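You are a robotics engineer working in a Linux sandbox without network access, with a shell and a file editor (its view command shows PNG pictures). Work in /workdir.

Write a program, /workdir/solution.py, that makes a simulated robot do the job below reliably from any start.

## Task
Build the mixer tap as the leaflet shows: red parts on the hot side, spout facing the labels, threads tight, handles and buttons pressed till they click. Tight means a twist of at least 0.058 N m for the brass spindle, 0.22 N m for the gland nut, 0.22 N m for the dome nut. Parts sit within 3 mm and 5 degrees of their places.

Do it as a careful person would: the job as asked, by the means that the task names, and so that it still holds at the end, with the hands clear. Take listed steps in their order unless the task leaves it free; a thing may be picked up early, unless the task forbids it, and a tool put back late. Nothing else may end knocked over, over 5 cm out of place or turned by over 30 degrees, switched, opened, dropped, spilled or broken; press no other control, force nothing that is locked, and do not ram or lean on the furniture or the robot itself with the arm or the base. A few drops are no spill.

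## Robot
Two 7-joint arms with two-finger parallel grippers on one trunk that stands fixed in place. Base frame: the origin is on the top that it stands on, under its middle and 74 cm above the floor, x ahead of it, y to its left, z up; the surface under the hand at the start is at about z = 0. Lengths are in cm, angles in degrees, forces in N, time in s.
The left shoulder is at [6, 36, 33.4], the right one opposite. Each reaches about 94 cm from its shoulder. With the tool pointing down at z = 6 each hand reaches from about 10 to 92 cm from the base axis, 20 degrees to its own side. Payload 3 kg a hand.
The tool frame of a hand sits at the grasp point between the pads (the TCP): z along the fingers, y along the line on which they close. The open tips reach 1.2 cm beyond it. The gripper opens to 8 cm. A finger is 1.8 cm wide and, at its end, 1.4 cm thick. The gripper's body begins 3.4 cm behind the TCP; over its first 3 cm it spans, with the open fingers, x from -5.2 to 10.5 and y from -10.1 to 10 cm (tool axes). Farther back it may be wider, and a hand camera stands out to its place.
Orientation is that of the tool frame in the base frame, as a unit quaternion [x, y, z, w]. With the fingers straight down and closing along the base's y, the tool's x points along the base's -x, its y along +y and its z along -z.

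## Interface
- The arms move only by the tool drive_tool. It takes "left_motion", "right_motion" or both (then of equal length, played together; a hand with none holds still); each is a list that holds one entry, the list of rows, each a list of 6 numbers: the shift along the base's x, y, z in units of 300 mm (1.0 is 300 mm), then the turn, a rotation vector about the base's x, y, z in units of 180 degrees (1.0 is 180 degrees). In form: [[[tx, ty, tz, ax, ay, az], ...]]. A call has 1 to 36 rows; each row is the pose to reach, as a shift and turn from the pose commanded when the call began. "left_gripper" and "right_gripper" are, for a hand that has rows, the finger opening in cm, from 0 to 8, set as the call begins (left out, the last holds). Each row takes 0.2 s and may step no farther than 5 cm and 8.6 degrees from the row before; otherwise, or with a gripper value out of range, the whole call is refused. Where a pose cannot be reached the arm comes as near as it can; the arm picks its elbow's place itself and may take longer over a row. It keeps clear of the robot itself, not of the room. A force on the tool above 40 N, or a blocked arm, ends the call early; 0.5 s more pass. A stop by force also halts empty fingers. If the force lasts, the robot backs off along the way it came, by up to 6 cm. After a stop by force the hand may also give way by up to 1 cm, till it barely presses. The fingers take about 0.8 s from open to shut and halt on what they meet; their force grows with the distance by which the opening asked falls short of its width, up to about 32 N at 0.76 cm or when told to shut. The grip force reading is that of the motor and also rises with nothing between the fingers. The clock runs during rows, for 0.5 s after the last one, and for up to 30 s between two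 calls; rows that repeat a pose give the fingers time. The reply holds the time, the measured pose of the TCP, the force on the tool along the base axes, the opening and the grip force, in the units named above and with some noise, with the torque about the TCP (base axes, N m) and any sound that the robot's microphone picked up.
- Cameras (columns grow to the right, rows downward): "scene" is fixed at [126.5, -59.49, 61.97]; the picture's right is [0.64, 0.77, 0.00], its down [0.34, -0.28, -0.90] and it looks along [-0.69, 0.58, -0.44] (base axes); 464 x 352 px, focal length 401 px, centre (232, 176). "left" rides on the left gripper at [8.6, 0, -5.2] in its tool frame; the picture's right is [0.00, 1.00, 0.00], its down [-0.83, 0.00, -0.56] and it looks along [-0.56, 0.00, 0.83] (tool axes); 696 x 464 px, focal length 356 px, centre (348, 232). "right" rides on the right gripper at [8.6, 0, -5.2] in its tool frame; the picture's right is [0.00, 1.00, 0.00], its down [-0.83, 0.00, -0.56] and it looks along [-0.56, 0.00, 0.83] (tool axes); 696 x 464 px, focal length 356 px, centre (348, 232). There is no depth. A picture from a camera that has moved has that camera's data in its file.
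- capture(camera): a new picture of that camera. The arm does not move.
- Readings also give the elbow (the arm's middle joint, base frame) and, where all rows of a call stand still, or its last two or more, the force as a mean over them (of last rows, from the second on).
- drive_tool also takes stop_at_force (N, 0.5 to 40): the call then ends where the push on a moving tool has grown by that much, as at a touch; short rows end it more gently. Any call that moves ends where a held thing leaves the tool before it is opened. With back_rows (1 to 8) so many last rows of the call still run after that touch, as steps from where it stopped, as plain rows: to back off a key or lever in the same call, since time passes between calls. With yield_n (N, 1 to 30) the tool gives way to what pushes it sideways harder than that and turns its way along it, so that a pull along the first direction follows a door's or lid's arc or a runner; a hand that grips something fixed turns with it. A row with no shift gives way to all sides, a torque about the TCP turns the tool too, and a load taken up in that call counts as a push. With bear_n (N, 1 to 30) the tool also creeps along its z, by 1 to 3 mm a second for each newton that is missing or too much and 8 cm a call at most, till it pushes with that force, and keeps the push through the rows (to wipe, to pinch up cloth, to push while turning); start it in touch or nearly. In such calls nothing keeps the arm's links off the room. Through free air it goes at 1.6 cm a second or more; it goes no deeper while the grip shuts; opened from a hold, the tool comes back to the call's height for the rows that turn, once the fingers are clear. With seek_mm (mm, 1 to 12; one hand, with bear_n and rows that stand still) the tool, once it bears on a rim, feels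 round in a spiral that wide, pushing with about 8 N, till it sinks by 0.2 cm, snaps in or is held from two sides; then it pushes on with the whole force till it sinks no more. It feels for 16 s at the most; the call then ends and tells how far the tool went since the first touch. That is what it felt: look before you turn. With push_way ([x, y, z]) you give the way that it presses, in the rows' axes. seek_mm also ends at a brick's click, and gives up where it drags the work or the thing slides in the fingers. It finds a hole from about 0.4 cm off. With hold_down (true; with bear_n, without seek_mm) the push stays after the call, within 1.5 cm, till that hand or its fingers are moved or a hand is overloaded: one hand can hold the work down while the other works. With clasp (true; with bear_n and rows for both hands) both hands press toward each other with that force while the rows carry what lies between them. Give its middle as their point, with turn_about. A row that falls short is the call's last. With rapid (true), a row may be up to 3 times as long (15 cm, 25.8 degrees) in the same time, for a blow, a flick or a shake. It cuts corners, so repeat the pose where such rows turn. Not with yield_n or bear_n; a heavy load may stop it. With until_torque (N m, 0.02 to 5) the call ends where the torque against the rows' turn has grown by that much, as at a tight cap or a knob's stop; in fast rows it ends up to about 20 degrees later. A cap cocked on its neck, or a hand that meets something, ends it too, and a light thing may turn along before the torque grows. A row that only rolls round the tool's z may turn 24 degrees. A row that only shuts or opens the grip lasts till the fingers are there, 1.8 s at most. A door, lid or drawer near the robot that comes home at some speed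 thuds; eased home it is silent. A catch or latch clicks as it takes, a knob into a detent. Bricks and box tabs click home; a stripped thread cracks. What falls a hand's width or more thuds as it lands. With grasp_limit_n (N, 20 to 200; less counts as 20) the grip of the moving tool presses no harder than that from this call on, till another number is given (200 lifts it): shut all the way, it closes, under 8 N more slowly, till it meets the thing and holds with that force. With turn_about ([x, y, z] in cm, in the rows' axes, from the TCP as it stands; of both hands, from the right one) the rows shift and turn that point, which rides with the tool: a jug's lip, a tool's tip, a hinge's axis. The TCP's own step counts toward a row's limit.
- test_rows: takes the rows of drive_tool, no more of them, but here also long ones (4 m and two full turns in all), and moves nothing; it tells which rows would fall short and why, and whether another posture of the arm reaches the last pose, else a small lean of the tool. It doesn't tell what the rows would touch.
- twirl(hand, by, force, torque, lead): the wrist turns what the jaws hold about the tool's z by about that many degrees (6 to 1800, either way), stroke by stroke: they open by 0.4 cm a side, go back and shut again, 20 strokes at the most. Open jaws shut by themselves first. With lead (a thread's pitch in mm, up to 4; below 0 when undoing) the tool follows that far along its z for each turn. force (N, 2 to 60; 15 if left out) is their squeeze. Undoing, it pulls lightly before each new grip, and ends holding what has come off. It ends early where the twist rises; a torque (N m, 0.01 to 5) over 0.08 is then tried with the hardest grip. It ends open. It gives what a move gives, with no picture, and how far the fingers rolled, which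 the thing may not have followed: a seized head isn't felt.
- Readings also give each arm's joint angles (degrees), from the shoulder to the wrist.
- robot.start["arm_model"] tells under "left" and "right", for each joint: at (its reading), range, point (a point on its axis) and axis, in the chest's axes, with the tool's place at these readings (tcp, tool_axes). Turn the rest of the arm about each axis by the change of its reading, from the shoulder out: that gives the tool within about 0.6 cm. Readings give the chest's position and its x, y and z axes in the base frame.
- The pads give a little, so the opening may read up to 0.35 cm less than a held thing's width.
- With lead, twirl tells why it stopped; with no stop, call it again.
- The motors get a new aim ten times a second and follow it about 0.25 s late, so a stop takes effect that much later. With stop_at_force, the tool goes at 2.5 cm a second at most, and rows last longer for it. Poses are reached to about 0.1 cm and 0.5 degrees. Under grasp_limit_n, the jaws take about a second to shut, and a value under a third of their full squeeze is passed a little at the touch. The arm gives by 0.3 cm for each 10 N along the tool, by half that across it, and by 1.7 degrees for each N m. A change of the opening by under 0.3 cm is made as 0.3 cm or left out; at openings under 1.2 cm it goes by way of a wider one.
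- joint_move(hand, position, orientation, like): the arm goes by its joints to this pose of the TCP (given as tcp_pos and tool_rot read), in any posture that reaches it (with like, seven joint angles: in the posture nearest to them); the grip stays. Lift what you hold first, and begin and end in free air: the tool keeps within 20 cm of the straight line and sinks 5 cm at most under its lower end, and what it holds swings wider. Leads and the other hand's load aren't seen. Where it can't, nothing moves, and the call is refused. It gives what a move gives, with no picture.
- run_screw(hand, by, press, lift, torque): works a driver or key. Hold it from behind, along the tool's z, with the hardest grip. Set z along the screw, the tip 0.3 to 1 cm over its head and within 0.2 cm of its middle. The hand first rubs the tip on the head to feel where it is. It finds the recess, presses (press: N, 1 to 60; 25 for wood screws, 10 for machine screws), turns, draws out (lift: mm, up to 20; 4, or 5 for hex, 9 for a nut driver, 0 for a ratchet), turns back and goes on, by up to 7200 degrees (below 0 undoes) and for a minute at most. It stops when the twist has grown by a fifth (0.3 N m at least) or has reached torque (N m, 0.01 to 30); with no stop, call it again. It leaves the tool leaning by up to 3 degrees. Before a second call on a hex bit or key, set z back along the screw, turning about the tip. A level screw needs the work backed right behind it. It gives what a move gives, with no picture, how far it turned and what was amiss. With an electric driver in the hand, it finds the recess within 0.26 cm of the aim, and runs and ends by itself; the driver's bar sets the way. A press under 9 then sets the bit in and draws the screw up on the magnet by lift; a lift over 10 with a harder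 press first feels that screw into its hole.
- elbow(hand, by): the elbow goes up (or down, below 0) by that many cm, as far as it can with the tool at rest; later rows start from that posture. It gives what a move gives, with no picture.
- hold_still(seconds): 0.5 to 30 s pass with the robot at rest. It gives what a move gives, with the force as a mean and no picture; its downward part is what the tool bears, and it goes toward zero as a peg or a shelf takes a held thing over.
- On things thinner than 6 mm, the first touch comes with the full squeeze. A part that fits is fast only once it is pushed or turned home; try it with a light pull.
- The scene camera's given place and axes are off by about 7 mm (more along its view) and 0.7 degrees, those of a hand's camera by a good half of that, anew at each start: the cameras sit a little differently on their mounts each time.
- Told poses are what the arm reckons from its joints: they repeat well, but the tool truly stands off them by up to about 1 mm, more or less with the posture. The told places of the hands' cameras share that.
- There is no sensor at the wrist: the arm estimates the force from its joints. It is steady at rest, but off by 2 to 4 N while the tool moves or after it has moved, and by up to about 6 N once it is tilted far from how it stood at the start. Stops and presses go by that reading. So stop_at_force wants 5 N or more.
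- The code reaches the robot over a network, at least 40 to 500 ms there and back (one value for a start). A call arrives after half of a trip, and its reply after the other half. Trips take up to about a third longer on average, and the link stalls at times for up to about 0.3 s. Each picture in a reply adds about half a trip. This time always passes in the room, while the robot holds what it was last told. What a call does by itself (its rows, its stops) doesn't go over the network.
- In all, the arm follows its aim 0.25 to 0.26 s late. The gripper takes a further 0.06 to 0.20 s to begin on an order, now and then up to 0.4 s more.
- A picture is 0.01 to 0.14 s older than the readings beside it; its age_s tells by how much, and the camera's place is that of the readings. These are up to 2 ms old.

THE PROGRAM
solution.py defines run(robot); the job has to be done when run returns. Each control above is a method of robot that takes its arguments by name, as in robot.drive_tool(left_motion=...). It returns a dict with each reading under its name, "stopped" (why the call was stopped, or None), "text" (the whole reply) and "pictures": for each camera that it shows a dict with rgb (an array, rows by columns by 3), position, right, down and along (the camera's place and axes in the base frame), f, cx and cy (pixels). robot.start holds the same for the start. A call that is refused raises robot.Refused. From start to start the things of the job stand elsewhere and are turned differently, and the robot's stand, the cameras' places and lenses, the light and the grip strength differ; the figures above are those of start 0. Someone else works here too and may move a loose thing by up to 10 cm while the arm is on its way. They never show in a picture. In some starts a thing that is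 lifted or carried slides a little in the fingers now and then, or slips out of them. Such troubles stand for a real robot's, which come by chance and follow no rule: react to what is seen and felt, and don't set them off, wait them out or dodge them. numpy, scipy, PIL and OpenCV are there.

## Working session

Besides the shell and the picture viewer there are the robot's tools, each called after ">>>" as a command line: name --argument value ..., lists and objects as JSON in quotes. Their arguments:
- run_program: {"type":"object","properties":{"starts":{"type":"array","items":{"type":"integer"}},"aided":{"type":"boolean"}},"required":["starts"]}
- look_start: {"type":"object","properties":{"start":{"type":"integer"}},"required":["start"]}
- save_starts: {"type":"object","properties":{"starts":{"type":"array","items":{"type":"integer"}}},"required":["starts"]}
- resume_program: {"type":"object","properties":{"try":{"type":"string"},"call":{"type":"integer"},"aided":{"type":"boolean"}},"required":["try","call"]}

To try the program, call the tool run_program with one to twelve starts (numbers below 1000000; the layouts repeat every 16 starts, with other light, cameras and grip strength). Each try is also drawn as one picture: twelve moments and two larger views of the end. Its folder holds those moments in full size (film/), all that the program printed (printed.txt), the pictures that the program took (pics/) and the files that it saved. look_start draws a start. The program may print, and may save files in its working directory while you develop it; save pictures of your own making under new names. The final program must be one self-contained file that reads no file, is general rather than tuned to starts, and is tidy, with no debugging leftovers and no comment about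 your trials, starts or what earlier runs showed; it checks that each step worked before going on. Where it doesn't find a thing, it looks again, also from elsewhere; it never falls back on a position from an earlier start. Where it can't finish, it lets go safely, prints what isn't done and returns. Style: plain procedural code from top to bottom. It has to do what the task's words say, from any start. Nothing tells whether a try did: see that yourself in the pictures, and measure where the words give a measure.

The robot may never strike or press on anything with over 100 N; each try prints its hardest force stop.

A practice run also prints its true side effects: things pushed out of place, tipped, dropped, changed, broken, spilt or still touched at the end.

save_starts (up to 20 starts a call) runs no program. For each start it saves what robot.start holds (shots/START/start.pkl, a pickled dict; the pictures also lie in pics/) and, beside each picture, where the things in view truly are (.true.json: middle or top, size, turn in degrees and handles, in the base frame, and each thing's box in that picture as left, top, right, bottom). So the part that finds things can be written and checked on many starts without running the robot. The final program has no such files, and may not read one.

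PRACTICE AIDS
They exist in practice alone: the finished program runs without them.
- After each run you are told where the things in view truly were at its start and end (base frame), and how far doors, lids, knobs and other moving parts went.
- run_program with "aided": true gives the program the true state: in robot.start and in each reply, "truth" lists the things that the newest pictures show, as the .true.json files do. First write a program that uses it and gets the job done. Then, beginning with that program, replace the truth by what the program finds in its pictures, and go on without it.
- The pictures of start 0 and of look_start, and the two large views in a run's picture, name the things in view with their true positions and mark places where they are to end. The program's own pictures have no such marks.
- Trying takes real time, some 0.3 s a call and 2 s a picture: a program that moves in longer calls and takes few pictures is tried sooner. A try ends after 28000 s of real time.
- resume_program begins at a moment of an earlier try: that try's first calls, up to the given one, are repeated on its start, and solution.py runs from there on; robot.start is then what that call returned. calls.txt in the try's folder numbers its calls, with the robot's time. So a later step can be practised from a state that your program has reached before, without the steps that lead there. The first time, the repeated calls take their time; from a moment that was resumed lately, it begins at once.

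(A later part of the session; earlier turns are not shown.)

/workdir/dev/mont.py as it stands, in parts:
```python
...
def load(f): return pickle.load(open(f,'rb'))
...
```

View /workdir/v/a.png

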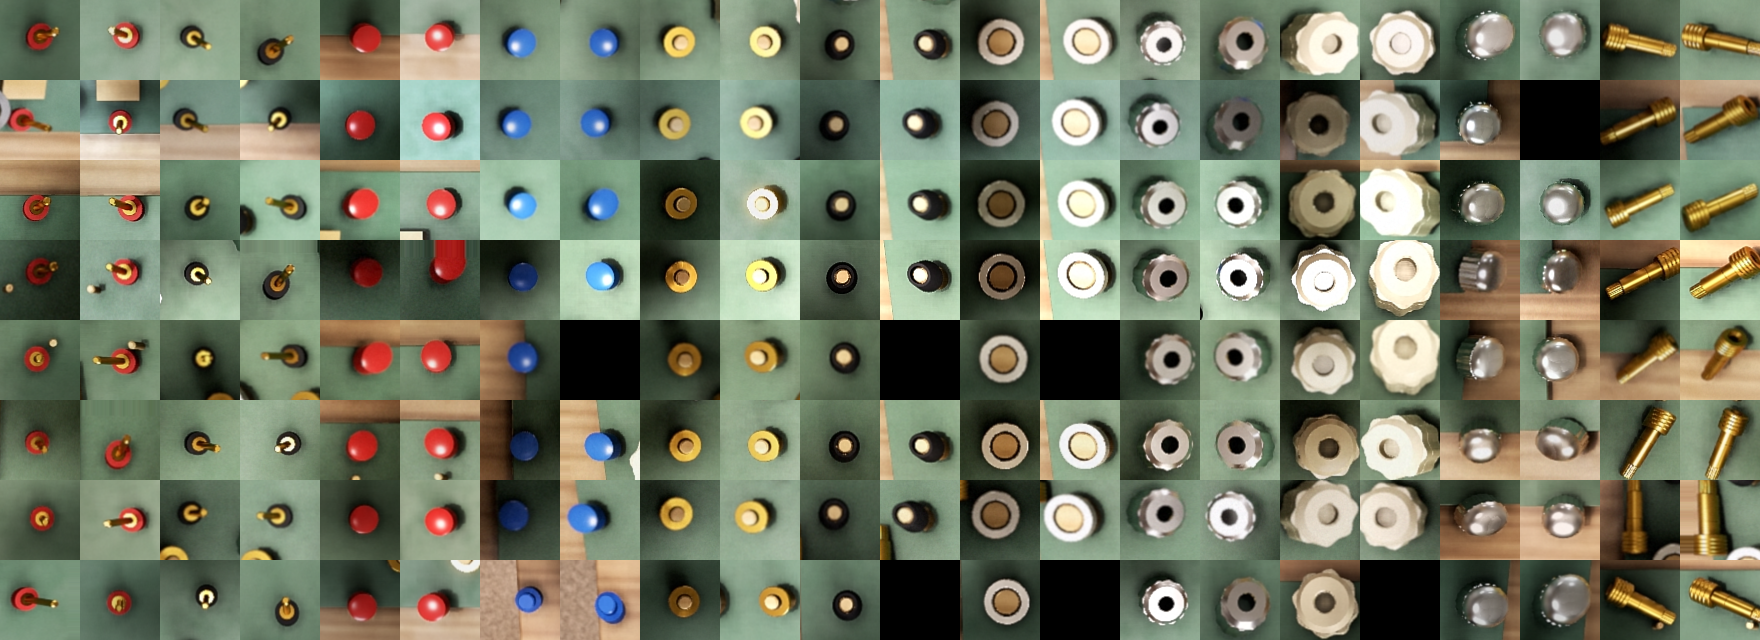

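```bash
cd /workdir && ls dev runs | head -100 && cat dev/head0.py dev/motion.py
```

```text
dev:
ba.py
c1.py
data.py
e1.py
e10.py
e11.py
e12.py
e2.py
e3.py
e4.py
e5.py
e6.py
e7.py
e7h.py
e8.py
e9.py
e9h.py
head0.py
lib0.py
m1.py
m2.py
m3.py
m4.py
mont.py
motion.py
r1.py
show.py
t1.py
vis0.py

runs:
002_start0
003_start0
004_start0
005_start0
006_start0
007_start0
008_start0
009_start0
010_start0
011_start0
013_start0
013_start1
013_start12
013_start13
013_start2
013_start3
013_start4
013_start6
014_start0
015_start0
015_start16
016_start0
017_start0
017_start32
018_start0
018_start32
import numpy as np, cv2, pickle, time
from scipy.spatial.transform import Rotation
UP=np.array([0,0,1.]); SIDE={'left':1,'right':-1}; SHOULDER=np.array([6.,36]); WRIST_MIDDLE=-52
now={}; aim={}
def shot(robot,cam,name):
    r=robot.capture(camera=cam)
    pickle.dump({'pic':r['pictures'][cam],'truth':r.get('truth'),'r':{k:v for k,v in now.items() if k!='pictures'}},open(name+'.pkl','wb'))
    return r
def b(h,tag=''):
    r=now
    known=('t:','left_','right_','chest','left joints','right joints')
    extra=' | '.join(l[:110] for l in r['text'].split('\n') if not l.startswith(known))
    e=Rotation.from_matrix(tool(h)@down().T).as_euler('xyz',degrees=True).round(1).tolist()
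    print(tag,'t',r['t'],h[0],r[h+'_tcp_pos'],e,'F',r[h+'_force'],'Tz',r[h+'_torque'][2],'gap',r[h+'_finger_gap'],r[h+'_grasp_force'],'q7',r[h+'_joint angles'][6],extra)
def truth(robot,names,cam,r=None):
    r=r or robot.capture(camera=cam)
    t=r['truth']; t=t['things'] if isinstance(t,dict) else t
    for x in t:
        if any(n in x['name'] for n in names) and x['centre'][2]>4: print('   TRUE',x['name'],x.get('centre'),x.get('yaw'),x.get('tilt'))
# ---------------------------------------------------------------- moving

class Trouble(Exception):
    """A step did not work out."""


def unit(v):
    v = np.asarray(v, float)
    return v / (np.linalg.norm(v, axis=-1, keepdims=True) + 1e-12)


def turn(axis, degrees):
    return Rotation.from_rotvec(unit(axis) * degrees, degrees=True).as_matrix()


def angle(a, b):
    return np.degrees(np.arccos(np.clip(unit(a) @ unit(b), -1, 1)))


def heading(v):
    return np.degrees(np.arctan2(v[1], v[0]))


def wrap(degrees):
    return (degrees + 180) % 360 - 180


def swing(a, b):
    """The shortest rotation that takes direction a to direction b."""
    axis = np.cross(a, b)
    return turn(axis if np.linalg.norm(axis) > 1e-9 else [1, 0, 0], angle(a, b))


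def down(yaw=0.0, lean=0.0):
    """Fingers down, camera looking toward yaw; a positive lean raises the camera's side."""
    return turn(UP, yaw) @ turn([0, 1, 0], lean + 180)


def tcp(hand):
    return np.array(now[hand + "_tcp_pos"], float)


def tool(hand):
    return Rotation.from_quat(now[hand + "_tool_rot"]).as_matrix()


def gap(hand):
    return now[hand + "_finger_gap"]


def note(reply):
    now.clear()
    now.update(reply)
    return reply


def resync(hand):
    aim[hand] = (tcp(hand), tool(hand))


def wrist_angle(hand, p, R):
    """Roughly what the last joint reads at this pose, on the branch in the middle of its range."""
    flat = swing(R[:, 2], -UP) @ R
    side = SIDE[hand]
    reach = heading(p[:2] - SHOULDER * [1, side])
    return wrap(side * (heading(-flat[:, 0]) - reach) - WRIST_MIDDLE) + WRIST_MIDDLE


def path(hand, start, goal, step):
    """Poses a row apart from start to goal; the wrist rolls the way that its range allows."""
    (p0, R0), (p1, R1) = start, goal
    flat0, flat1 = swing(R0[:, 2], -UP) @ R0, swing(R1[:, 2], -UP) @ R1
    roll = wrap(heading(flat1[:, 0]) - heading(flat0[:, 0]))
    side = SIDE[hand]
    sweep = wrap(heading(p1[:2] - SHOULDER * [1, side]) - heading(p0[:2] - SHOULDER * [1, side]))
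    wanted = side * (wrist_angle(hand, p1, R1) - wrist_angle(hand, p0, R0)) + sweep
    if abs(roll) > 20:
        roll += 360 * round((wanted - roll) / 360)
    lean = angle(R0[:, 2], R1[:, 2])
    count = int(max(1, np.ceil(np.linalg.norm(p1 - p0) / step), np.ceil(np.hypot(roll, lean) / 8.0)))
    while True:
        poses = [(p0 + (p1 - p0) * s, swing(-UP, R0[:, 2] * (1 - s) + R1[:, 2] * s) @ turn(UP, roll * s) @ flat0)
                 for s in np.arange(count + 1) / count]
        steps = [Rotation.from_matrix(a[1] @ b[1].T).magnitude() for a, b in zip(poses, poses[1:])]
        if np.degrees(max(steps)) < 8.5:
            return poses[1:]
        count += 1


def play(robot, poses, grips=None, **options):
    """Plays rows of poses ({hand: [(position, rotation)]}); False if that ended early."""
    count = max(len(rows) for rows in poses.values())
    poses = {hand: rows + rows[-1:] * (count - len(rows)) for hand, rows in poses.items()}
    for first in range(0, count, 20):
        call = dict(options)
        for hand, rows in poses.items():
            p0, R0 = aim[hand]
            call[hand + "_motion"] = [[
                [*((p - p0) / 30), *(Rotation.from_matrix(R @ R0.T).as_rotvec() / np.pi)]
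                for p, R in rows[first:first + 20]]]
            if grips and grips.get(hand) is not None:
                call[hand + "_gripper"] = float(np.clip(grips[hand], 0, 8))
        reply = note(robot.drive_tool(**call))
        done = not reply["stopped"] and "out of reach" not in reply["text"]
        for hand, rows in poses.items():
            p, R = rows[first:first + 20][-1]
            if not done or "bear_n" in options:
                way = unit(p - aim[hand][0]) if np.linalg.norm(p - aim[hand][0]) > 1e-6 else R[:, 2]
                p = p + way * ((tcp(hand) - p) @ way)
            aim[hand] = (p, R)
            if np.linalg.norm(tcp(hand) - p) > 0.3 or Rotation.from_matrix(tool(hand) @ R.T).magnitude() > 0.02:
                resync(hand)
            elif np.linalg.norm(now[hand + "_force"]) < 5:
                drift = Rotation.from_matrix(tool(hand) @ R.T).as_rotvec()
                aim[hand] = (p + 0.2 * (tcp(hand) - p), Rotation.from_rotvec(0.2 * drift).as_matrix() @ R)
        if not done:
            return False
    return True


def route(hand, goals, step=4.8):
    poses = [aim[hand]]
    for p, R in goals:
        poses += path(hand, poses[-1], (np.asarray(p, float), poses[-1][1] if R is None else R), step)
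    return poses[1:]


def move(robot, hand, p, R=None, grip=None, step=4.8, **options):
    return play(robot, {hand: route(hand, [(p, R)], step)}, {hand: grip}, **options)


def shift(robot, hand, by, grip=None, step=4.8, **options):
    return move(robot, hand, aim[hand][0] + by, None, grip, step, **options)


def jaws(robot, hand, opening, force=200):
    play(robot, {hand: [aim[hand]]}, {hand: opening}, grasp_limit_n=force)
    return gap(hand)
```

```bash
cd /workdir && cat dev/vis0.py
```

```text
import numpy as np, cv2
from scipy.spatial.transform import Rotation as Rot
from scipy.optimize import least_squares

def unit(v):
    v=np.asarray(v,float)
    return v/(np.linalg.norm(v,axis=-1,keepdims=True)+1e-12)
PITCH=np.radians(34.22)
MOUNT_R=np.array([[0,-np.cos(PITCH),-np.sin(PITCH)],[1,0,0],[0,-np.sin(PITCH),np.cos(PITCH)]])
MOUNT_T=np.array([8.635,0,-5.205])
def make_view(pic,bias=np.zeros(3),gap=8):
    R=Rot.from_matrix(np.c_[pic['right'],pic['down'],pic['along']]).as_matrix()@MOUNT_R.T
    return dict(img=pic['rgb'].astype(np.float32),f=pic['f'],c=np.array([pic['cx']-.5,pic['cy']-.5]),toolR=R,tcp=pic['position']-bias-R@MOUNT_T,gap=gap)
def camera(v,cal):
    return v['toolR']@MOUNT_R@Rot.from_rotvec(cal[:3]).as_matrix(), v['tcp']+v['toolR']@(MOUNT_T+cal[3:6])
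def project(v,cal,P):
    R,o=camera(v,cal)
    q=(P-o)@R
    return q[...,:2]/q[...,2:]*v['f']+v['c']
def inside(prof,P):
    r=np.hypot(P[...,0],P[...,1]);h=P[...,2]
    res=np.zeros(r.shape,bool)
    for (r0,h0),(r1,h1) in zip(prof,np.roll(prof,-1,0)):
        if h0!=h1: res^=((h0>h)!=(h1>h))&(r<r0+(h-h0)*(r1-r0)/(h1-h0))
    return res
def outline(prof,eye,step=0.1):
    """returns per-point (vertex index float, theta), tangents"""
    prof=np.asarray(prof,float); sharp=prof[:,2]; pr=prof[:,:2]
    n=len(pr); I=[];TH=[];T=[]
    rho=np.hypot(eye[0],eye[1]);phi=np.arctan2(eye[1],eye[0])
    def facing(k,th):
        d=pr[(k+1)%n]-pr[k%n]
        return -(d[1]*(rho*np.cos(th-phi)-pr[k%n][0])-d[0]*(eye[2]-pr[k%n][1]))
    for k in range(n):
        r,h=pr[k]
        if r>0 and sharp[k]>=0:
            th=np.linspace(0,2*np.pi,max(12,int(2*np.pi*r/step)),endpoint=False)
            if not sharp[k]: th=th[facing(k,th)*facing(k-1,th)<0]
            I.append(np.full(len(th),float(k)));TH.append(th);T.append(np.c_[-np.sin(th),np.cos(th),0*th])
        d=pr[(k+1)%n]-pr[k]
        if d[1]<0 and r>0 and sharp[k]>-2:
            c=(r+d[0]/d[1]*(eye[2]-h))/rho
            if abs(c)<1:
                m=max(1,int(np.hypot(*d)/step))
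                for t in (phi+np.arccos(c),phi-np.arccos(c)):
                    I.append(k+(np.arange(m)+.5)/m);TH.append(np.full(m,t));T.append(np.tile(unit([d[0]*np.cos(t),d[0]*np.sin(t),d[1]]),(m,1)))
    I,TH,T=np.concatenate(I),np.concatenate(TH),np.vstack(T)
    P=points(prof,I,TH)
    ray=P[:,None]+unit(eye-P)[:,None]*np.arange(.08,5,.08)[:,None]
    k=ray.copy(); rr=np.hypot(k[...,0],k[...,1]); k[...,:2]*=(1+0.015/(rr+1e-6))[...,None]
    ok=~(inside(pr,ray)&inside(pr,k)).any(1)
    return I[ok],TH[ok],T[ok]
def points(prof,I,TH):
    pr=np.asarray(prof,float)[:,:2]; pr=np.vstack([pr,pr[:1]]); x=np.arange(len(pr))
    r=np.interp(I,x,pr[:,0]);h=np.interp(I,x,pr[:,1])
    return np.c_[r*np.cos(TH),r*np.sin(TH),h]
def sample(img,uv):
    uv=uv.astype(np.float32)
    return cv2.remap(img,uv[...,0],uv[...,1],cv2.INTER_LINEAR,borderMode=cv2.BORDER_REPLICATE)
def find_edges(v,uv,nrm,reach):
    s=np.arange(-reach-1,reach+1.01,.5)
    c=sample(v['img'],uv[:,None]+nrm[:,None]*s[:,None])
    g=np.linalg.norm(c[:,2:]-c[:,:-2],axis=2)/(c.mean((1,2))[:,None]+25); s=s[1:-1]
    g=cv2.GaussianBlur(g,(5,1),1.0)
    peak=(g[:,1:-1]>=g[:,:-2])&(g[:,1:-1]>g[:,2:])
    sc=peak*np.minimum(g[:,1:-1],.4)*np.exp(-(s[1:-1]/reach)**2*1.5)
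    k=sc.argmax(1)+1; i=np.arange(len(k))
    a,b,c=g[i,k-1],g[i,k],g[i,k+1]
    off=s[k]+.25*np.clip((a-c)/np.minimum(a-2*b+c,-1e-6),-1,1)
    w=np.clip((b-.04)/.15,0,1)*peak.any(1)
    return uv+nrm*off[:,None],w
def axis_frame(a):
    a=unit(a); x=unit(np.cross([0.01,1,0.02],a) if abs(a[1])<.9 else np.cross([1,0,0],a))
    return np.c_[x,np.cross(a,x),a]
def general_fit(views,build,x0,reaches=(8,5,3,2,2),prior=None):
    """build(x)->(cal,[(prof,pos,R,view idxs)])"""
    x=np.array(x0,float)
    for reach in reaches:
        cal,items=build(x); obs=[]
        for j,(prof,p,R,vs) in enumerate(items):
            for i in vs:
                v=views[i]; o=camera(v,cal)[1]
                I,TH,T=outline(prof,(o-p)@R)
                P=points(prof,I,TH)@R.T+p
                uv=project(v,cal,P); t=unit(project(v,cal,P+.01*T@R.T)-uv); nrm=t[:,::-1]*[1,-1]
                e,w=find_edges(v,uv,nrm,reach)
                w=w*(uv[:,0]>3)*(uv[:,0]<692)*(uv[:,1]>3)*(uv[:,1]<v.get('vmax',330))
                obs.append((j,i,I,TH,e,nrm,w))
        def res(x):
            cal,items=build(x); r=[]
            for j,i,I,TH,e,nrm,w in obs:
                prof,p,R,_=items[j]
                r.append(w*((project(views[i],cal,points(prof,I,TH)@R.T+p)-e)*nrm).sum(1))
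            if prior is not None: r.append((x-x0)/prior)
            return np.concatenate(r)
        s=least_squares(res,x,loss='cauchy',f_scale=reach/5,max_nfev=8); x=s.x
    return x,s
def draw(v,cal,items,scale=4,half=90,centre=None):
    cs=project(v,cal,centre if centre is not None else items[0][1]+items[0][2][:,2]*np.asarray(items[0][0])[:,1].mean()).round()
    M=np.array([[scale,0,-(cs[0]-half)*scale],[0,scale,-(cs[1]-half)*scale]],float)
    im=cv2.warpAffine((255*(v['img'][:,:,::-1]/255)**.7).astype(np.uint8),M,(int(2*half*scale),)*2,flags=cv2.INTER_CUBIC)
    for prof,p,R,*_ in items:
        I,TH,T=outline(prof,(camera(v,cal)[1]-p)@R,.15)
        for u in project(v,cal,points(prof,I,TH)@R.T+p):
            u=M@[*u,1]; cv2.circle(im,(int(round(u[0]*4)),int(round(u[1]*4))),4,(255,0,255),-1,shift=2)
    return im
def grid(t,cols,out):
    t=list(t)
    while len(t)%cols: t.append(np.zeros_like(t[0]))
    cv2.imwrite(out,np.vstack([np.hstack(t[i:i+cols]) for i in range(0,len(t),cols)]))

def tensor(v):
    if 'E' not in v:
        im=cv2.GaussianBlur(v['img'],(0,0),1.0)
        b=cv2.GaussianBlur(v['img'].mean(2),(0,0),4)[...,None]+25
        gx=cv2.Sobel(im,cv2.CV_32F,1,0,scale=1/8)/b; gy=cv2.Sobel(im,cv2.CV_32F,0,1,scale=1/8)/b
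        xx,xy,yy=(gx*gx).sum(2),(gx*gy).sum(2),(gy*gy).sum(2)
        v['E']=np.dstack([xx-yy,2*xy])/(xx+yy+.06**2)[...,None]
    return v['E']
def shift_search(v,uv,nrm,reach):
    E=tensor(v)
    g=np.mgrid[-reach:reach+1,-reach:reach+1].reshape(2,-1).T
    e=sample(E,uv[None]+g[:,None])
    d=np.c_[nrm[:,0]**2-nrm[:,1]**2,2*nrm[:,0]*nrm[:,1]]
    sc=(e*d).sum(2).mean(1)
    return g[sc.argmax()],sc.max()
def coarse_fit(views,build,x0,reach,prior):
    cal,items=build(np.array(x0,float)); obs=[]
    for j,(prof,p,R,vs) in enumerate(items):
        for i in vs:
            v=views[i]; o=camera(v,cal)[1]
            I,TH,T=outline(prof,(o-p)@R)
            P=points(prof,I,TH)@R.T+p
            uv=project(v,cal,P); c=uv.mean(0)
            if not (20<c[0]<676 and 20<c[1]<320): continue
            t=unit(project(v,cal,P+.01*T@R.T)-uv); nrm=t[:,::-1]*[1,-1]
            d,sc=shift_search(v,uv,nrm,reach)
            q=(P.mean(0)-p)@R
            obs.append((j,i,q,project(v,cal,P.mean(0))+d,sc))
    def res(x):
        cal,items=build(x)
        return np.concatenate([project(views[i],cal,items[j][1]+items[j][2]@q)-e for j,i,q,e,sc in obs]+[(x-x0)/prior])
    s=least_squares(res,x0,loss='soft_l1')
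    s=least_squares(res,s.x,loss='cauchy')
    return s.x,s
```

```bash
cd /workdir && cat dev/m1.py dev/m2.py dev/m4.py dev/data.py dev/e10.py
```

```text
import sys; sys.path.insert(0,'dev')
from vis0 import *
import pickle,glob
bias=np.array([0.018,0.011,-0.09])
names='004_start0/hot_a 004_start0/hot_t 004_start0/hot_c 004_start0/hot_b 004_start0/post_a 004_start0/post_t 004_start0/post_c 004_start0/cold_a 004_start0/cold_t 004_start0/cold_c 003_start0/a0 003_start0/a1 003_start0/a9'.split()
V=[make_view(pickle.load(open(f'runs/{n}.pkl','rb'))['pic'],bias) for n in names]
def build(x):
    cal=x[:6]*[.01,.01,.01,1,1,1]
    ri,ro,rp,rt,hs=x[15:20]
    h1=1.3;rc=1.7;hb=4
    bore=[(ri,0,1),(ro,0,1),(ro,-h1,-2),(rc,-h1,-2),(rc,-3,-2),(0,-3,-2),(0,-2.5,-2),(ri,-2.5,-2)]
    post=[(0,0,1),(rt,0,1),(rt,-hs,-2),(rp,-hs,0),(rp,-hb,-2),(0,-hb,-2)]
    I=np.eye(3); a=range(len(V))
    return cal,[(bore,x[6:9],I,a),(bore,x[9:12],I,a),(post,x[12:15],I,[i for i in a if i!=3])]
x0=np.array([0,0,0,0,-.1,-.3, 50,-11,7.5, 50,9,7.5, 50,-1,10.8, 1.05,1.33,1.05,.7,1])
pr=np.array([1]*6+[3]*9+[.03]*5)
x,s=coarse_fit(V,build,x0,30,pr); print(x.round(3),s.fun.round(1))
x,s=coarse_fit(V,build,x,8,pr); print(x.round(3))
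x,s=general_fit(V,build,x,(4,3,3,2,2),prior=pr*3)
print(x.round(3),np.median(abs(s.fun[s.fun!=0])))
cal,items=build(x)
grid([draw(V[i],cal,items,3,70,items[j][1]-[0,0,1]) for i,j in ((0,0),(1,0),(3,0),(4,2),(5,2),(7,1),(11,1),(12,2))],4,'v/a.png')
import sys; sys.path.insert(0,'dev')
from vis0 import *
import pickle,glob
np.set_printoptions(suppress=True,linewidth=200)
bias=np.array([0.018,0.011,-0.09])
cal=np.array([-0.00111,0.00116,-0.0014,0.44,-0.189,-0.371])
def L(n): return make_view(pickle.load(open(f'runs/004_start0/{n}.pkl','rb'))['pic'],bias)
out=[]
def go(names,p,mk,d0,axis=None):
    V=[L(n) for n in names]
    def build(x):
        R=np.eye(3) if axis is None else Rot.from_rotvec([x[-2]*.1,0,x[-1]*.1]).as_matrix()@axis_frame(axis)
        return cal,[(mk(*x[3:3+len(d0)]),x[:3],R,range(len(V)))]
    x0=np.r_[p,d0,[] if axis is None else [0,0]]; pr=np.r_[.3,.3,.02 if axis is None else .3,[.05]*len(d0),[] if axis is None else [1,1]]
    x,s=general_fit(V,build,x0,(6,4,3,2,2),prior=pr)
    print(names[0],x.round(2))
    c,it=build(x)
    for v in V[:2]: out.append(draw(v,cal,it,2.4,85))
go(['valve_a','valve_b'],[53.9,-28.5,.9],lambda a,b,c,d,e:[(0,3.2,1),(d-.05,3.2,1),(d,3.1,-1),(d,e,-1),(c,e,1),(c,b,-1),(a,b,1),(a,0,1),(0,0,1)],[.9,.4,.55,.25,.48])
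go(['blue_a','blue_b'],[47.4,-27.7,.9],lambda a,b,c,d,e:[(0,e,0),(a*.4,e-(e-b)*.16,0),(a*.7,e-(e-b)*.49,0),(a,b,1),(a,c,1),(d,c,-1),(d,0,1),(0,0,1)],[1.1,1.25,.55,.62,1.5])
go(['gland_a','gland_b'],[54.5,-34.5,.9],lambda a,b,c,d,e:[(a,e,1),(b,e,1),(c,d,1),(c,0,1),(a,0,1)],[.65,1.4,1.8,1.8,2.2])
go(['pack_a','pack_b'],[59.5,-35,1.9],lambda a,b,c,d,e:[(a,e,1),(b,e,1),(c,d,1),(c,0,1),(a,0,1)],[.65,.85,1.15,.15,.8])
go(['seal_a','seal_b'],[67,-35,1.9],lambda a,b,e:[(a,e,1),(b,e,1),(b,0,1),(a,0,1)],[1.15,1.75,.5])
go(['wash_a','wash_b'],[67,-28.5,2.1],lambda a,b,e:[(a,e,1),(b,e,1),(b,0,1),(a,0,1)],[.62,1.2,.2])
go(['hand_a','hand_b'],[64,-23.3,.9],lambda a,b,c,d,e,f,g,h:[(a,e,1),(b,e,1),(h,d,-1),(c,d,1),(c,f,1),(h,f,-1),(g,0,1),(a,0,1)],[.72,1.7,2.3,2.7,3.4,.7,1.6,2.1])
a=np.array([np.cos(np.radians(78)),np.sin(np.radians(78)),-.1])
go(['spin_a','spin_b'],np.array([43.5,-34.1,1.7])-2.9*a,lambda a,b,c,d,e,f:[(0,f,1),(a-.08,f,1),(a,f-.08,-1),(a,e,-1),(b,e,1),(b,d,-1),(c,d,1),(c,.08,-1),(c-.08,0,1),(0,0,1)],[.48,.56,.95,1.65,4.8,5.8],a)
grid(out,4,'v/a.png')
import sys; sys.path.insert(0,'dev')
from vis0 import *
import pickle
np.set_printoptions(suppress=True,linewidth=200)
bias=np.array([0.018,0.011,-0.09])
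cal=np.array([-0.00111,0.00116,-0.0014,0.44,-0.189,-0.371])
def L(n): return make_view(pickle.load(open(f'runs/{n}.pkl','rb'))['pic'],bias)
V=[L(n) for n in ('004_start0/spout_a','004_start0/spout_b','013_start0/sr2','014_start0/s_over')]
V[3]['vmax']=460
def build(x):
    R=Rot.from_rotvec([x[6]*.1,x[7]*.1,0]).as_matrix()@Rot.from_euler('z',165+5*x[8],degrees=True).as_matrix(); a,b,e=x[3:6]
    h0,sl,r,uo,ho,ro=x[9:15]; A=range(len(V))
    return cal,[([(a,e,1),(b,e,1),(b,0,1),(a,0,1)],x[:3],R,A),
      ([(0,10.5,-2),(r,10.5,-1),(r,3,-2),(0,3,-2)],x[:3]+R@[0,0,h0],R@Rot.from_euler('y',90-5*sl,degrees=True).as_matrix(),A),
      ([(0,1.2,-2),(.7,1.2,-2),(ro,1.2,1),(ro,0,1),(0,0,-2)],x[:3]+R@[uo,0,ho],R,A)]
x0=np.array([72.02,-1.61,.94,1.12,1.8,3.8,-.2,-.5,0,1.6,1.8,.8,13.6,-.5,1])
x,s=general_fit(V,build,x0,(6,4,3,3,2,2),prior=np.array([1,1,1,.1,.1,.05,1,1,1,1,1,.1,1,1,.1]))
print(x.round(2))
c,it=build(x)
grid([draw(v,cal,it,2,150,np.array([66,0,3.])) for v in V],4,'v/a.png')
import pickle,glob,numpy as np
def things(d):
    t=d.get('truth') or []
    return t['things'] if isinstance(t,dict) else t
def truth_of(folder):
    out=[]
    for f in sorted(glob.glob(folder+'/*.pkl')):
        for q in things(pickle.load(open(f,'rb'))):
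            if 'centre' in q and not any(q['name']==o['name'] and np.linalg.norm(np.subtract(q['centre'],o['centre']))<1 for o in out): out.append(q)
    return out
PITCH=np.radians(34.22)
MOUNT=np.array([8.635,0,-5.205]); SIGHT=np.array([-np.sin(PITCH),0,np.cos(PITCH)])
def look_pose(p,yaw,lean,dist):
    R=down(yaw,lean); return np.asarray(p,float)-R@(MOUNT+dist*SIGHT),R
def both(robot,goals):
    play(robot,{h:route(h,g) for h,g in goals.items()})
def run(robot):
    note(robot.start); resync('left'); resync('right')
    pickle.dump(dict(robot.start),open('start.pkl','wb'))
    k=0
    for x,yr,yl in ((46,-42,7),(63,-42,7),(63,-18,29),(46,-18,29)):
        both(robot,{'right':[look_pose([x+4.2,yr,1],0,26,29.3)],'left':[look_pose([x+4.2,yl,1],0,26,29.3)]})
        if 'reach' in now['text']: b('left')
        shot(robot,'right','sr%d'%k); r=shot(robot,'left','sl%d'%k); k+=1
        t=r['truth']; t=t['things'] if isinstance(t,dict) else t
        for q in t:
            if q['name']=='brass washer': Y=q['centre'][1]+(27.5 if q['centre'][1]<0 else -27.5)
    for h,o in (('right','left'),('left','right')):
        s=SIDE[h]
        both(robot,{o:[([50,-s*42+Y,28],down(0))]})
        for k,(yaw,lean,d) in enumerate(((0,34,19),(0,0,21),(-90*s,0,21),(-180*s,0,20),(-120*s,34,21))):
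            move(robot,h,*look_pose([50.5,Y,9],yaw,lean,d)); ('reach' in now['text'] or now['stopped']) and b(h); shot(robot,h,'c%s%d'%(h[0],k))
```

```bash
cd /workdir && cat dev/e9h.py dev/e12.py; cat dev/e11.py | head -80
```

```text
X,Y=50.42,-11.17
def pick(robot,h,p,g,lim=200,R=None):
    R=down(0) if R is None else R
    play(robot,{h:route(h,[([p[0],p[1],20],R),([p[0],p[1],p[2]+3],R)])},{h:g})
    move(robot,h,p,R,step=1,stop_at_force=8)
    jaws(robot,h,0,lim); b(h,'grip')
    move(robot,h,[p[0],p[1],20])
def over(robot,h,z,x=X,y=Y,R=None):
    R=down(0) if R is None else R
    play(robot,{h:route(h,[([x,y,20],R),([x,y,z],R)])})
def begin(robot):
    note(robot.hold_still(seconds=.5)); resync('left'); resync('right')
def tw(robot,h,names,**kw):
    r=note(robot.twirl(hand=h,**kw)); resync(h); b(h,'twirl'); truth(robot,names,h); return 'stopped:' in r['text']
def bear(robot,h,f,n=8,**kw):
    play(robot,{h:[aim[h]]*n},bear_n=f,**kw); b(h,'bear%d'%f)
def pick(robot,h,p,g,lim=200,R=None,up=20):
    R=down(0) if R is None else R; p=np.array(p,float)
    play(robot,{h:route(h,[([p[0],p[1],max(12,aim[h][0][2])],R),(p-R[:,2]*3,R)])},{h:g})
    move(robot,h,p,R,step=1,stop_at_force=8)
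    jaws(robot,h,0,lim); b(h,'grip')
    move(robot,h,p+[0,0,1.5],step=.4); b(h,'lift')
    move(robot,h,[p[0],p[1],up],step=3); b(h,'up')
def truth(robot,names,cam,r=None):
    r=r or robot.capture(camera=cam)
    t=r['truth']; t=t['things'] if isinstance(t,dict) else t
    print('   TRUE',*[(x['name'][-6:],x.get('centre'),x.get('yaw'),x.get('tilt')) for x in t if any(n in x['name'] for n in names)])
def run(robot):
    begin(robot); h='right'; X,Y=50.5,-1.0
    move(robot,'left',[50,40,35])
    play(robot,{h:route(h,[([67,-35,12],down(0)),([67,-35,5],down(0))])},{h:5})
    move(robot,h,[67,-35,2.6],step=1,stop_at_force=8); jaws(robot,h,3.25)
    move(robot,h,[67,-35,4],step=.4)
    move(robot,h,[67,-35,15],step=3)
    over(robot,h,12.2,X,Y,down(45)); truth(robot,['seal'],h)
    shift(robot,h,[0,0,-4.4],step=.3,stop_at_force=6); b(h,'in'); truth(robot,['seal'],h)
    jaws(robot,h,5); move(robot,h,[X,Y,11.6]); jaws(robot,h,2.5); truth(robot,['seal'],h)
    move(robot,h,[X,Y,7.0],step=.4,stop_at_force=25); b(h,'push'); truth(robot,['seal'],h,shot(robot,h,'s_in'))
    bear(robot,h,25,n=10); truth(robot,['seal'],h)
    shift(robot,h,[0,0,8]); truth(robot,['seal'],h,shot(robot,h,'s_done'))
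    F=Rotation.from_rotvec([-.013,-.056,0]).as_matrix()@turn(UP,165); o=np.array([72.03,-1.58,.93])
    pick(robot,h,o+F@[0,0,4.1],4.6,200,F@down(90))
    over(robot,h,15.6,X,Y,down(90)); truth(robot,['spout'],h,shot(robot,h,'p_over'))
    shift(robot,h,[0,0,-6.4],step=.3,stop_at_force=6); b(h,'in'); truth(robot,['spout','seal'],h)
    bear(robot,h,15); truth(robot,['spout','seal'],h)
    jaws(robot,h,4.6); shift(robot,h,[0,0,8]); truth(robot,['spout','seal','body'],h,shot(robot,h,'p_done'))
    open('log.txt','w').write(LOG)
LOG=''
def print(*a):
    global LOG; LOG+=' '.join(map(str,a))+'\n'
def run(robot):
    begin(robot); h='right'; X,Y=50.5,-1.0
    move(robot,'left',[50,40,35])
    pick(robot,h,[67,-35,2.5],5.5,20); shot(robot,h,'s_held')
    if gap(h)>3:
        over(robot,h,12.2,X,Y,down(45)); truth(robot,['seal'],h,shot(robot,h,'s_over'))
        shift(robot,h,[0,0,-4.4],step=.3,stop_at_force=6); b(h,'in'); truth(robot,['seal'],h)
        jaws(robot,h,5); shift(robot,h,[0,0,8]); truth(robot,['seal','body'],h,shot(robot,h,'s_done'))
    F=Rotation.from_rotvec([-.013,-.056,0]).as_matrix()@turn(UP,165); o=np.array([72.03,-1.58,.93])
    p=o+F@[4.5,0,1.38+4.5*.1655]; R=F@down(0,-9.4)
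    pick(robot,h,p,3.5,200,R,10); truth(robot,['spout'],h,shot(robot,h,'a_held'))
    move(robot,h,p+[0,0,1],step=3);move(robot,h,p,step=.4,stop_at_force=6); jaws(robot,h,3.5); shift(robot,h,[0,0,8]); truth(robot,['spout'],h)
    pick(robot,h,o+F@[0,0,4.1],4.6,200,F@down(-90)); truth(robot,['spout'],h,shot(robot,h,'p_held'))
    over(robot,h,15.6,X,Y,down(90)@turn(UP,0) if 0 else down(-90)); truth(robot,['spout'],h,shot(robot,h,'p_over'))
    shift(robot,h,[0,0,-6.4],step=.3,stop_at_force=6); b(h,'in'); truth(robot,['spout','seal'],h)
    if tcp(h)[2]>10.5:
        bear(robot,h,10,seek_mm=3); truth(robot,['spout','seal'],h)
    bear(robot,h,10); truth(robot,['spout','seal'],h)
    jaws(robot,h,4.6); shift(robot,h,[0,0,8]); truth(robot,['spout','seal','body'],h,shot(robot,h,'p_done'))
    move(robot,h,[45,-42,30],down(0)); h='left'
    pick(robot,h,[61,27.8,2.1],5.5); shot(robot,h,'d_held')
    over(robot,h,13,X,Y,down(0)); truth(robot,['dome'],h,shot(robot,h,'d_over'))
    shift(robot,h,[0,0,-2.5],step=.3,stop_at_force=6); b(h,'in'); truth(robot,['dome'],h)
    for k in range(6):
        if tw(robot,h,['dome','spout'],by=360,force=25,torque=0.26,lead=1.5): break
    for t in (.35,.45,.6,.8,1.1):
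        if 'nothing' not in now['text']: tw(robot,h,['dome','spout'],by=60,force=25,torque=t,lead=1.5)
    shift(robot,h,[0,0,8],grip=5); truth(robot,['dome','spout','body'],h,shot(robot,h,'d_done'))
    print('\n'*3+'.'*2500)
```

View /workdir/start0/pics/000_scene.png

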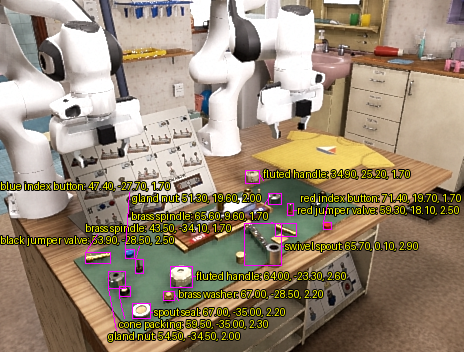

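```bash
cd /workdir && ls runs/013_start3 runs/013_start3/pics && python - <<'E'
import pickle,cv2,numpy as np
ims=[]
for n in ['sl3','sl0','sr3','sr0','sl2','sl1','sr2','sr1']:
    ims.append(cv2.resize(pickle.load(open(f'runs/013_start3/{n}.pkl','rb'))['pic']['rgb'][:,:,::-1],None,fx=.7,fy=.7,interpolation=cv2.INTER_AREA))
cv2.imwrite('v/a.png',np.vstack([np.hstack(ims[:4]),np.hstack(ims[4:])]))
E
```

```text
runs/013_start3:
calls.txt
cl0.pkl
cl1.pkl
cl2.pkl
cl3.pkl
cl4.pkl
cr0.pkl
cr1.pkl
cr2.pkl
cr3.pkl
cr4.pkl
film
film.png
pics
printed.txt
sl0.pkl
sl1.pkl
sl2.pkl
sl3.pkl
solution.py
sr0.pkl
sr1.pkl
sr2.pkl
sr3.pkl
start.pkl

runs/013_start3/pics:
000_left.json
000_left.png
000_right.json
000_right.png
000_scene.json
000_scene.png
002_right.json
002_right.png
003_left.json
003_left.png
005_right.json
005_right.png
006_left.json
006_left.png
009_right.json
009_right.png
010_left.json
010_left.png
012_right.json
012_right.png
013_left.json
013_left.png
017_right.json
017_right.png
019_right.json
019_right.png
022_right.json
022_right.png
024_right.json
024_right.png
027_right.json
027_right.png
031_left.json
031_left.png
033_left.json
033_left.png
036_left.json
036_left.png
038_left.json
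038_left.png
041_left.json
041_left.png
```

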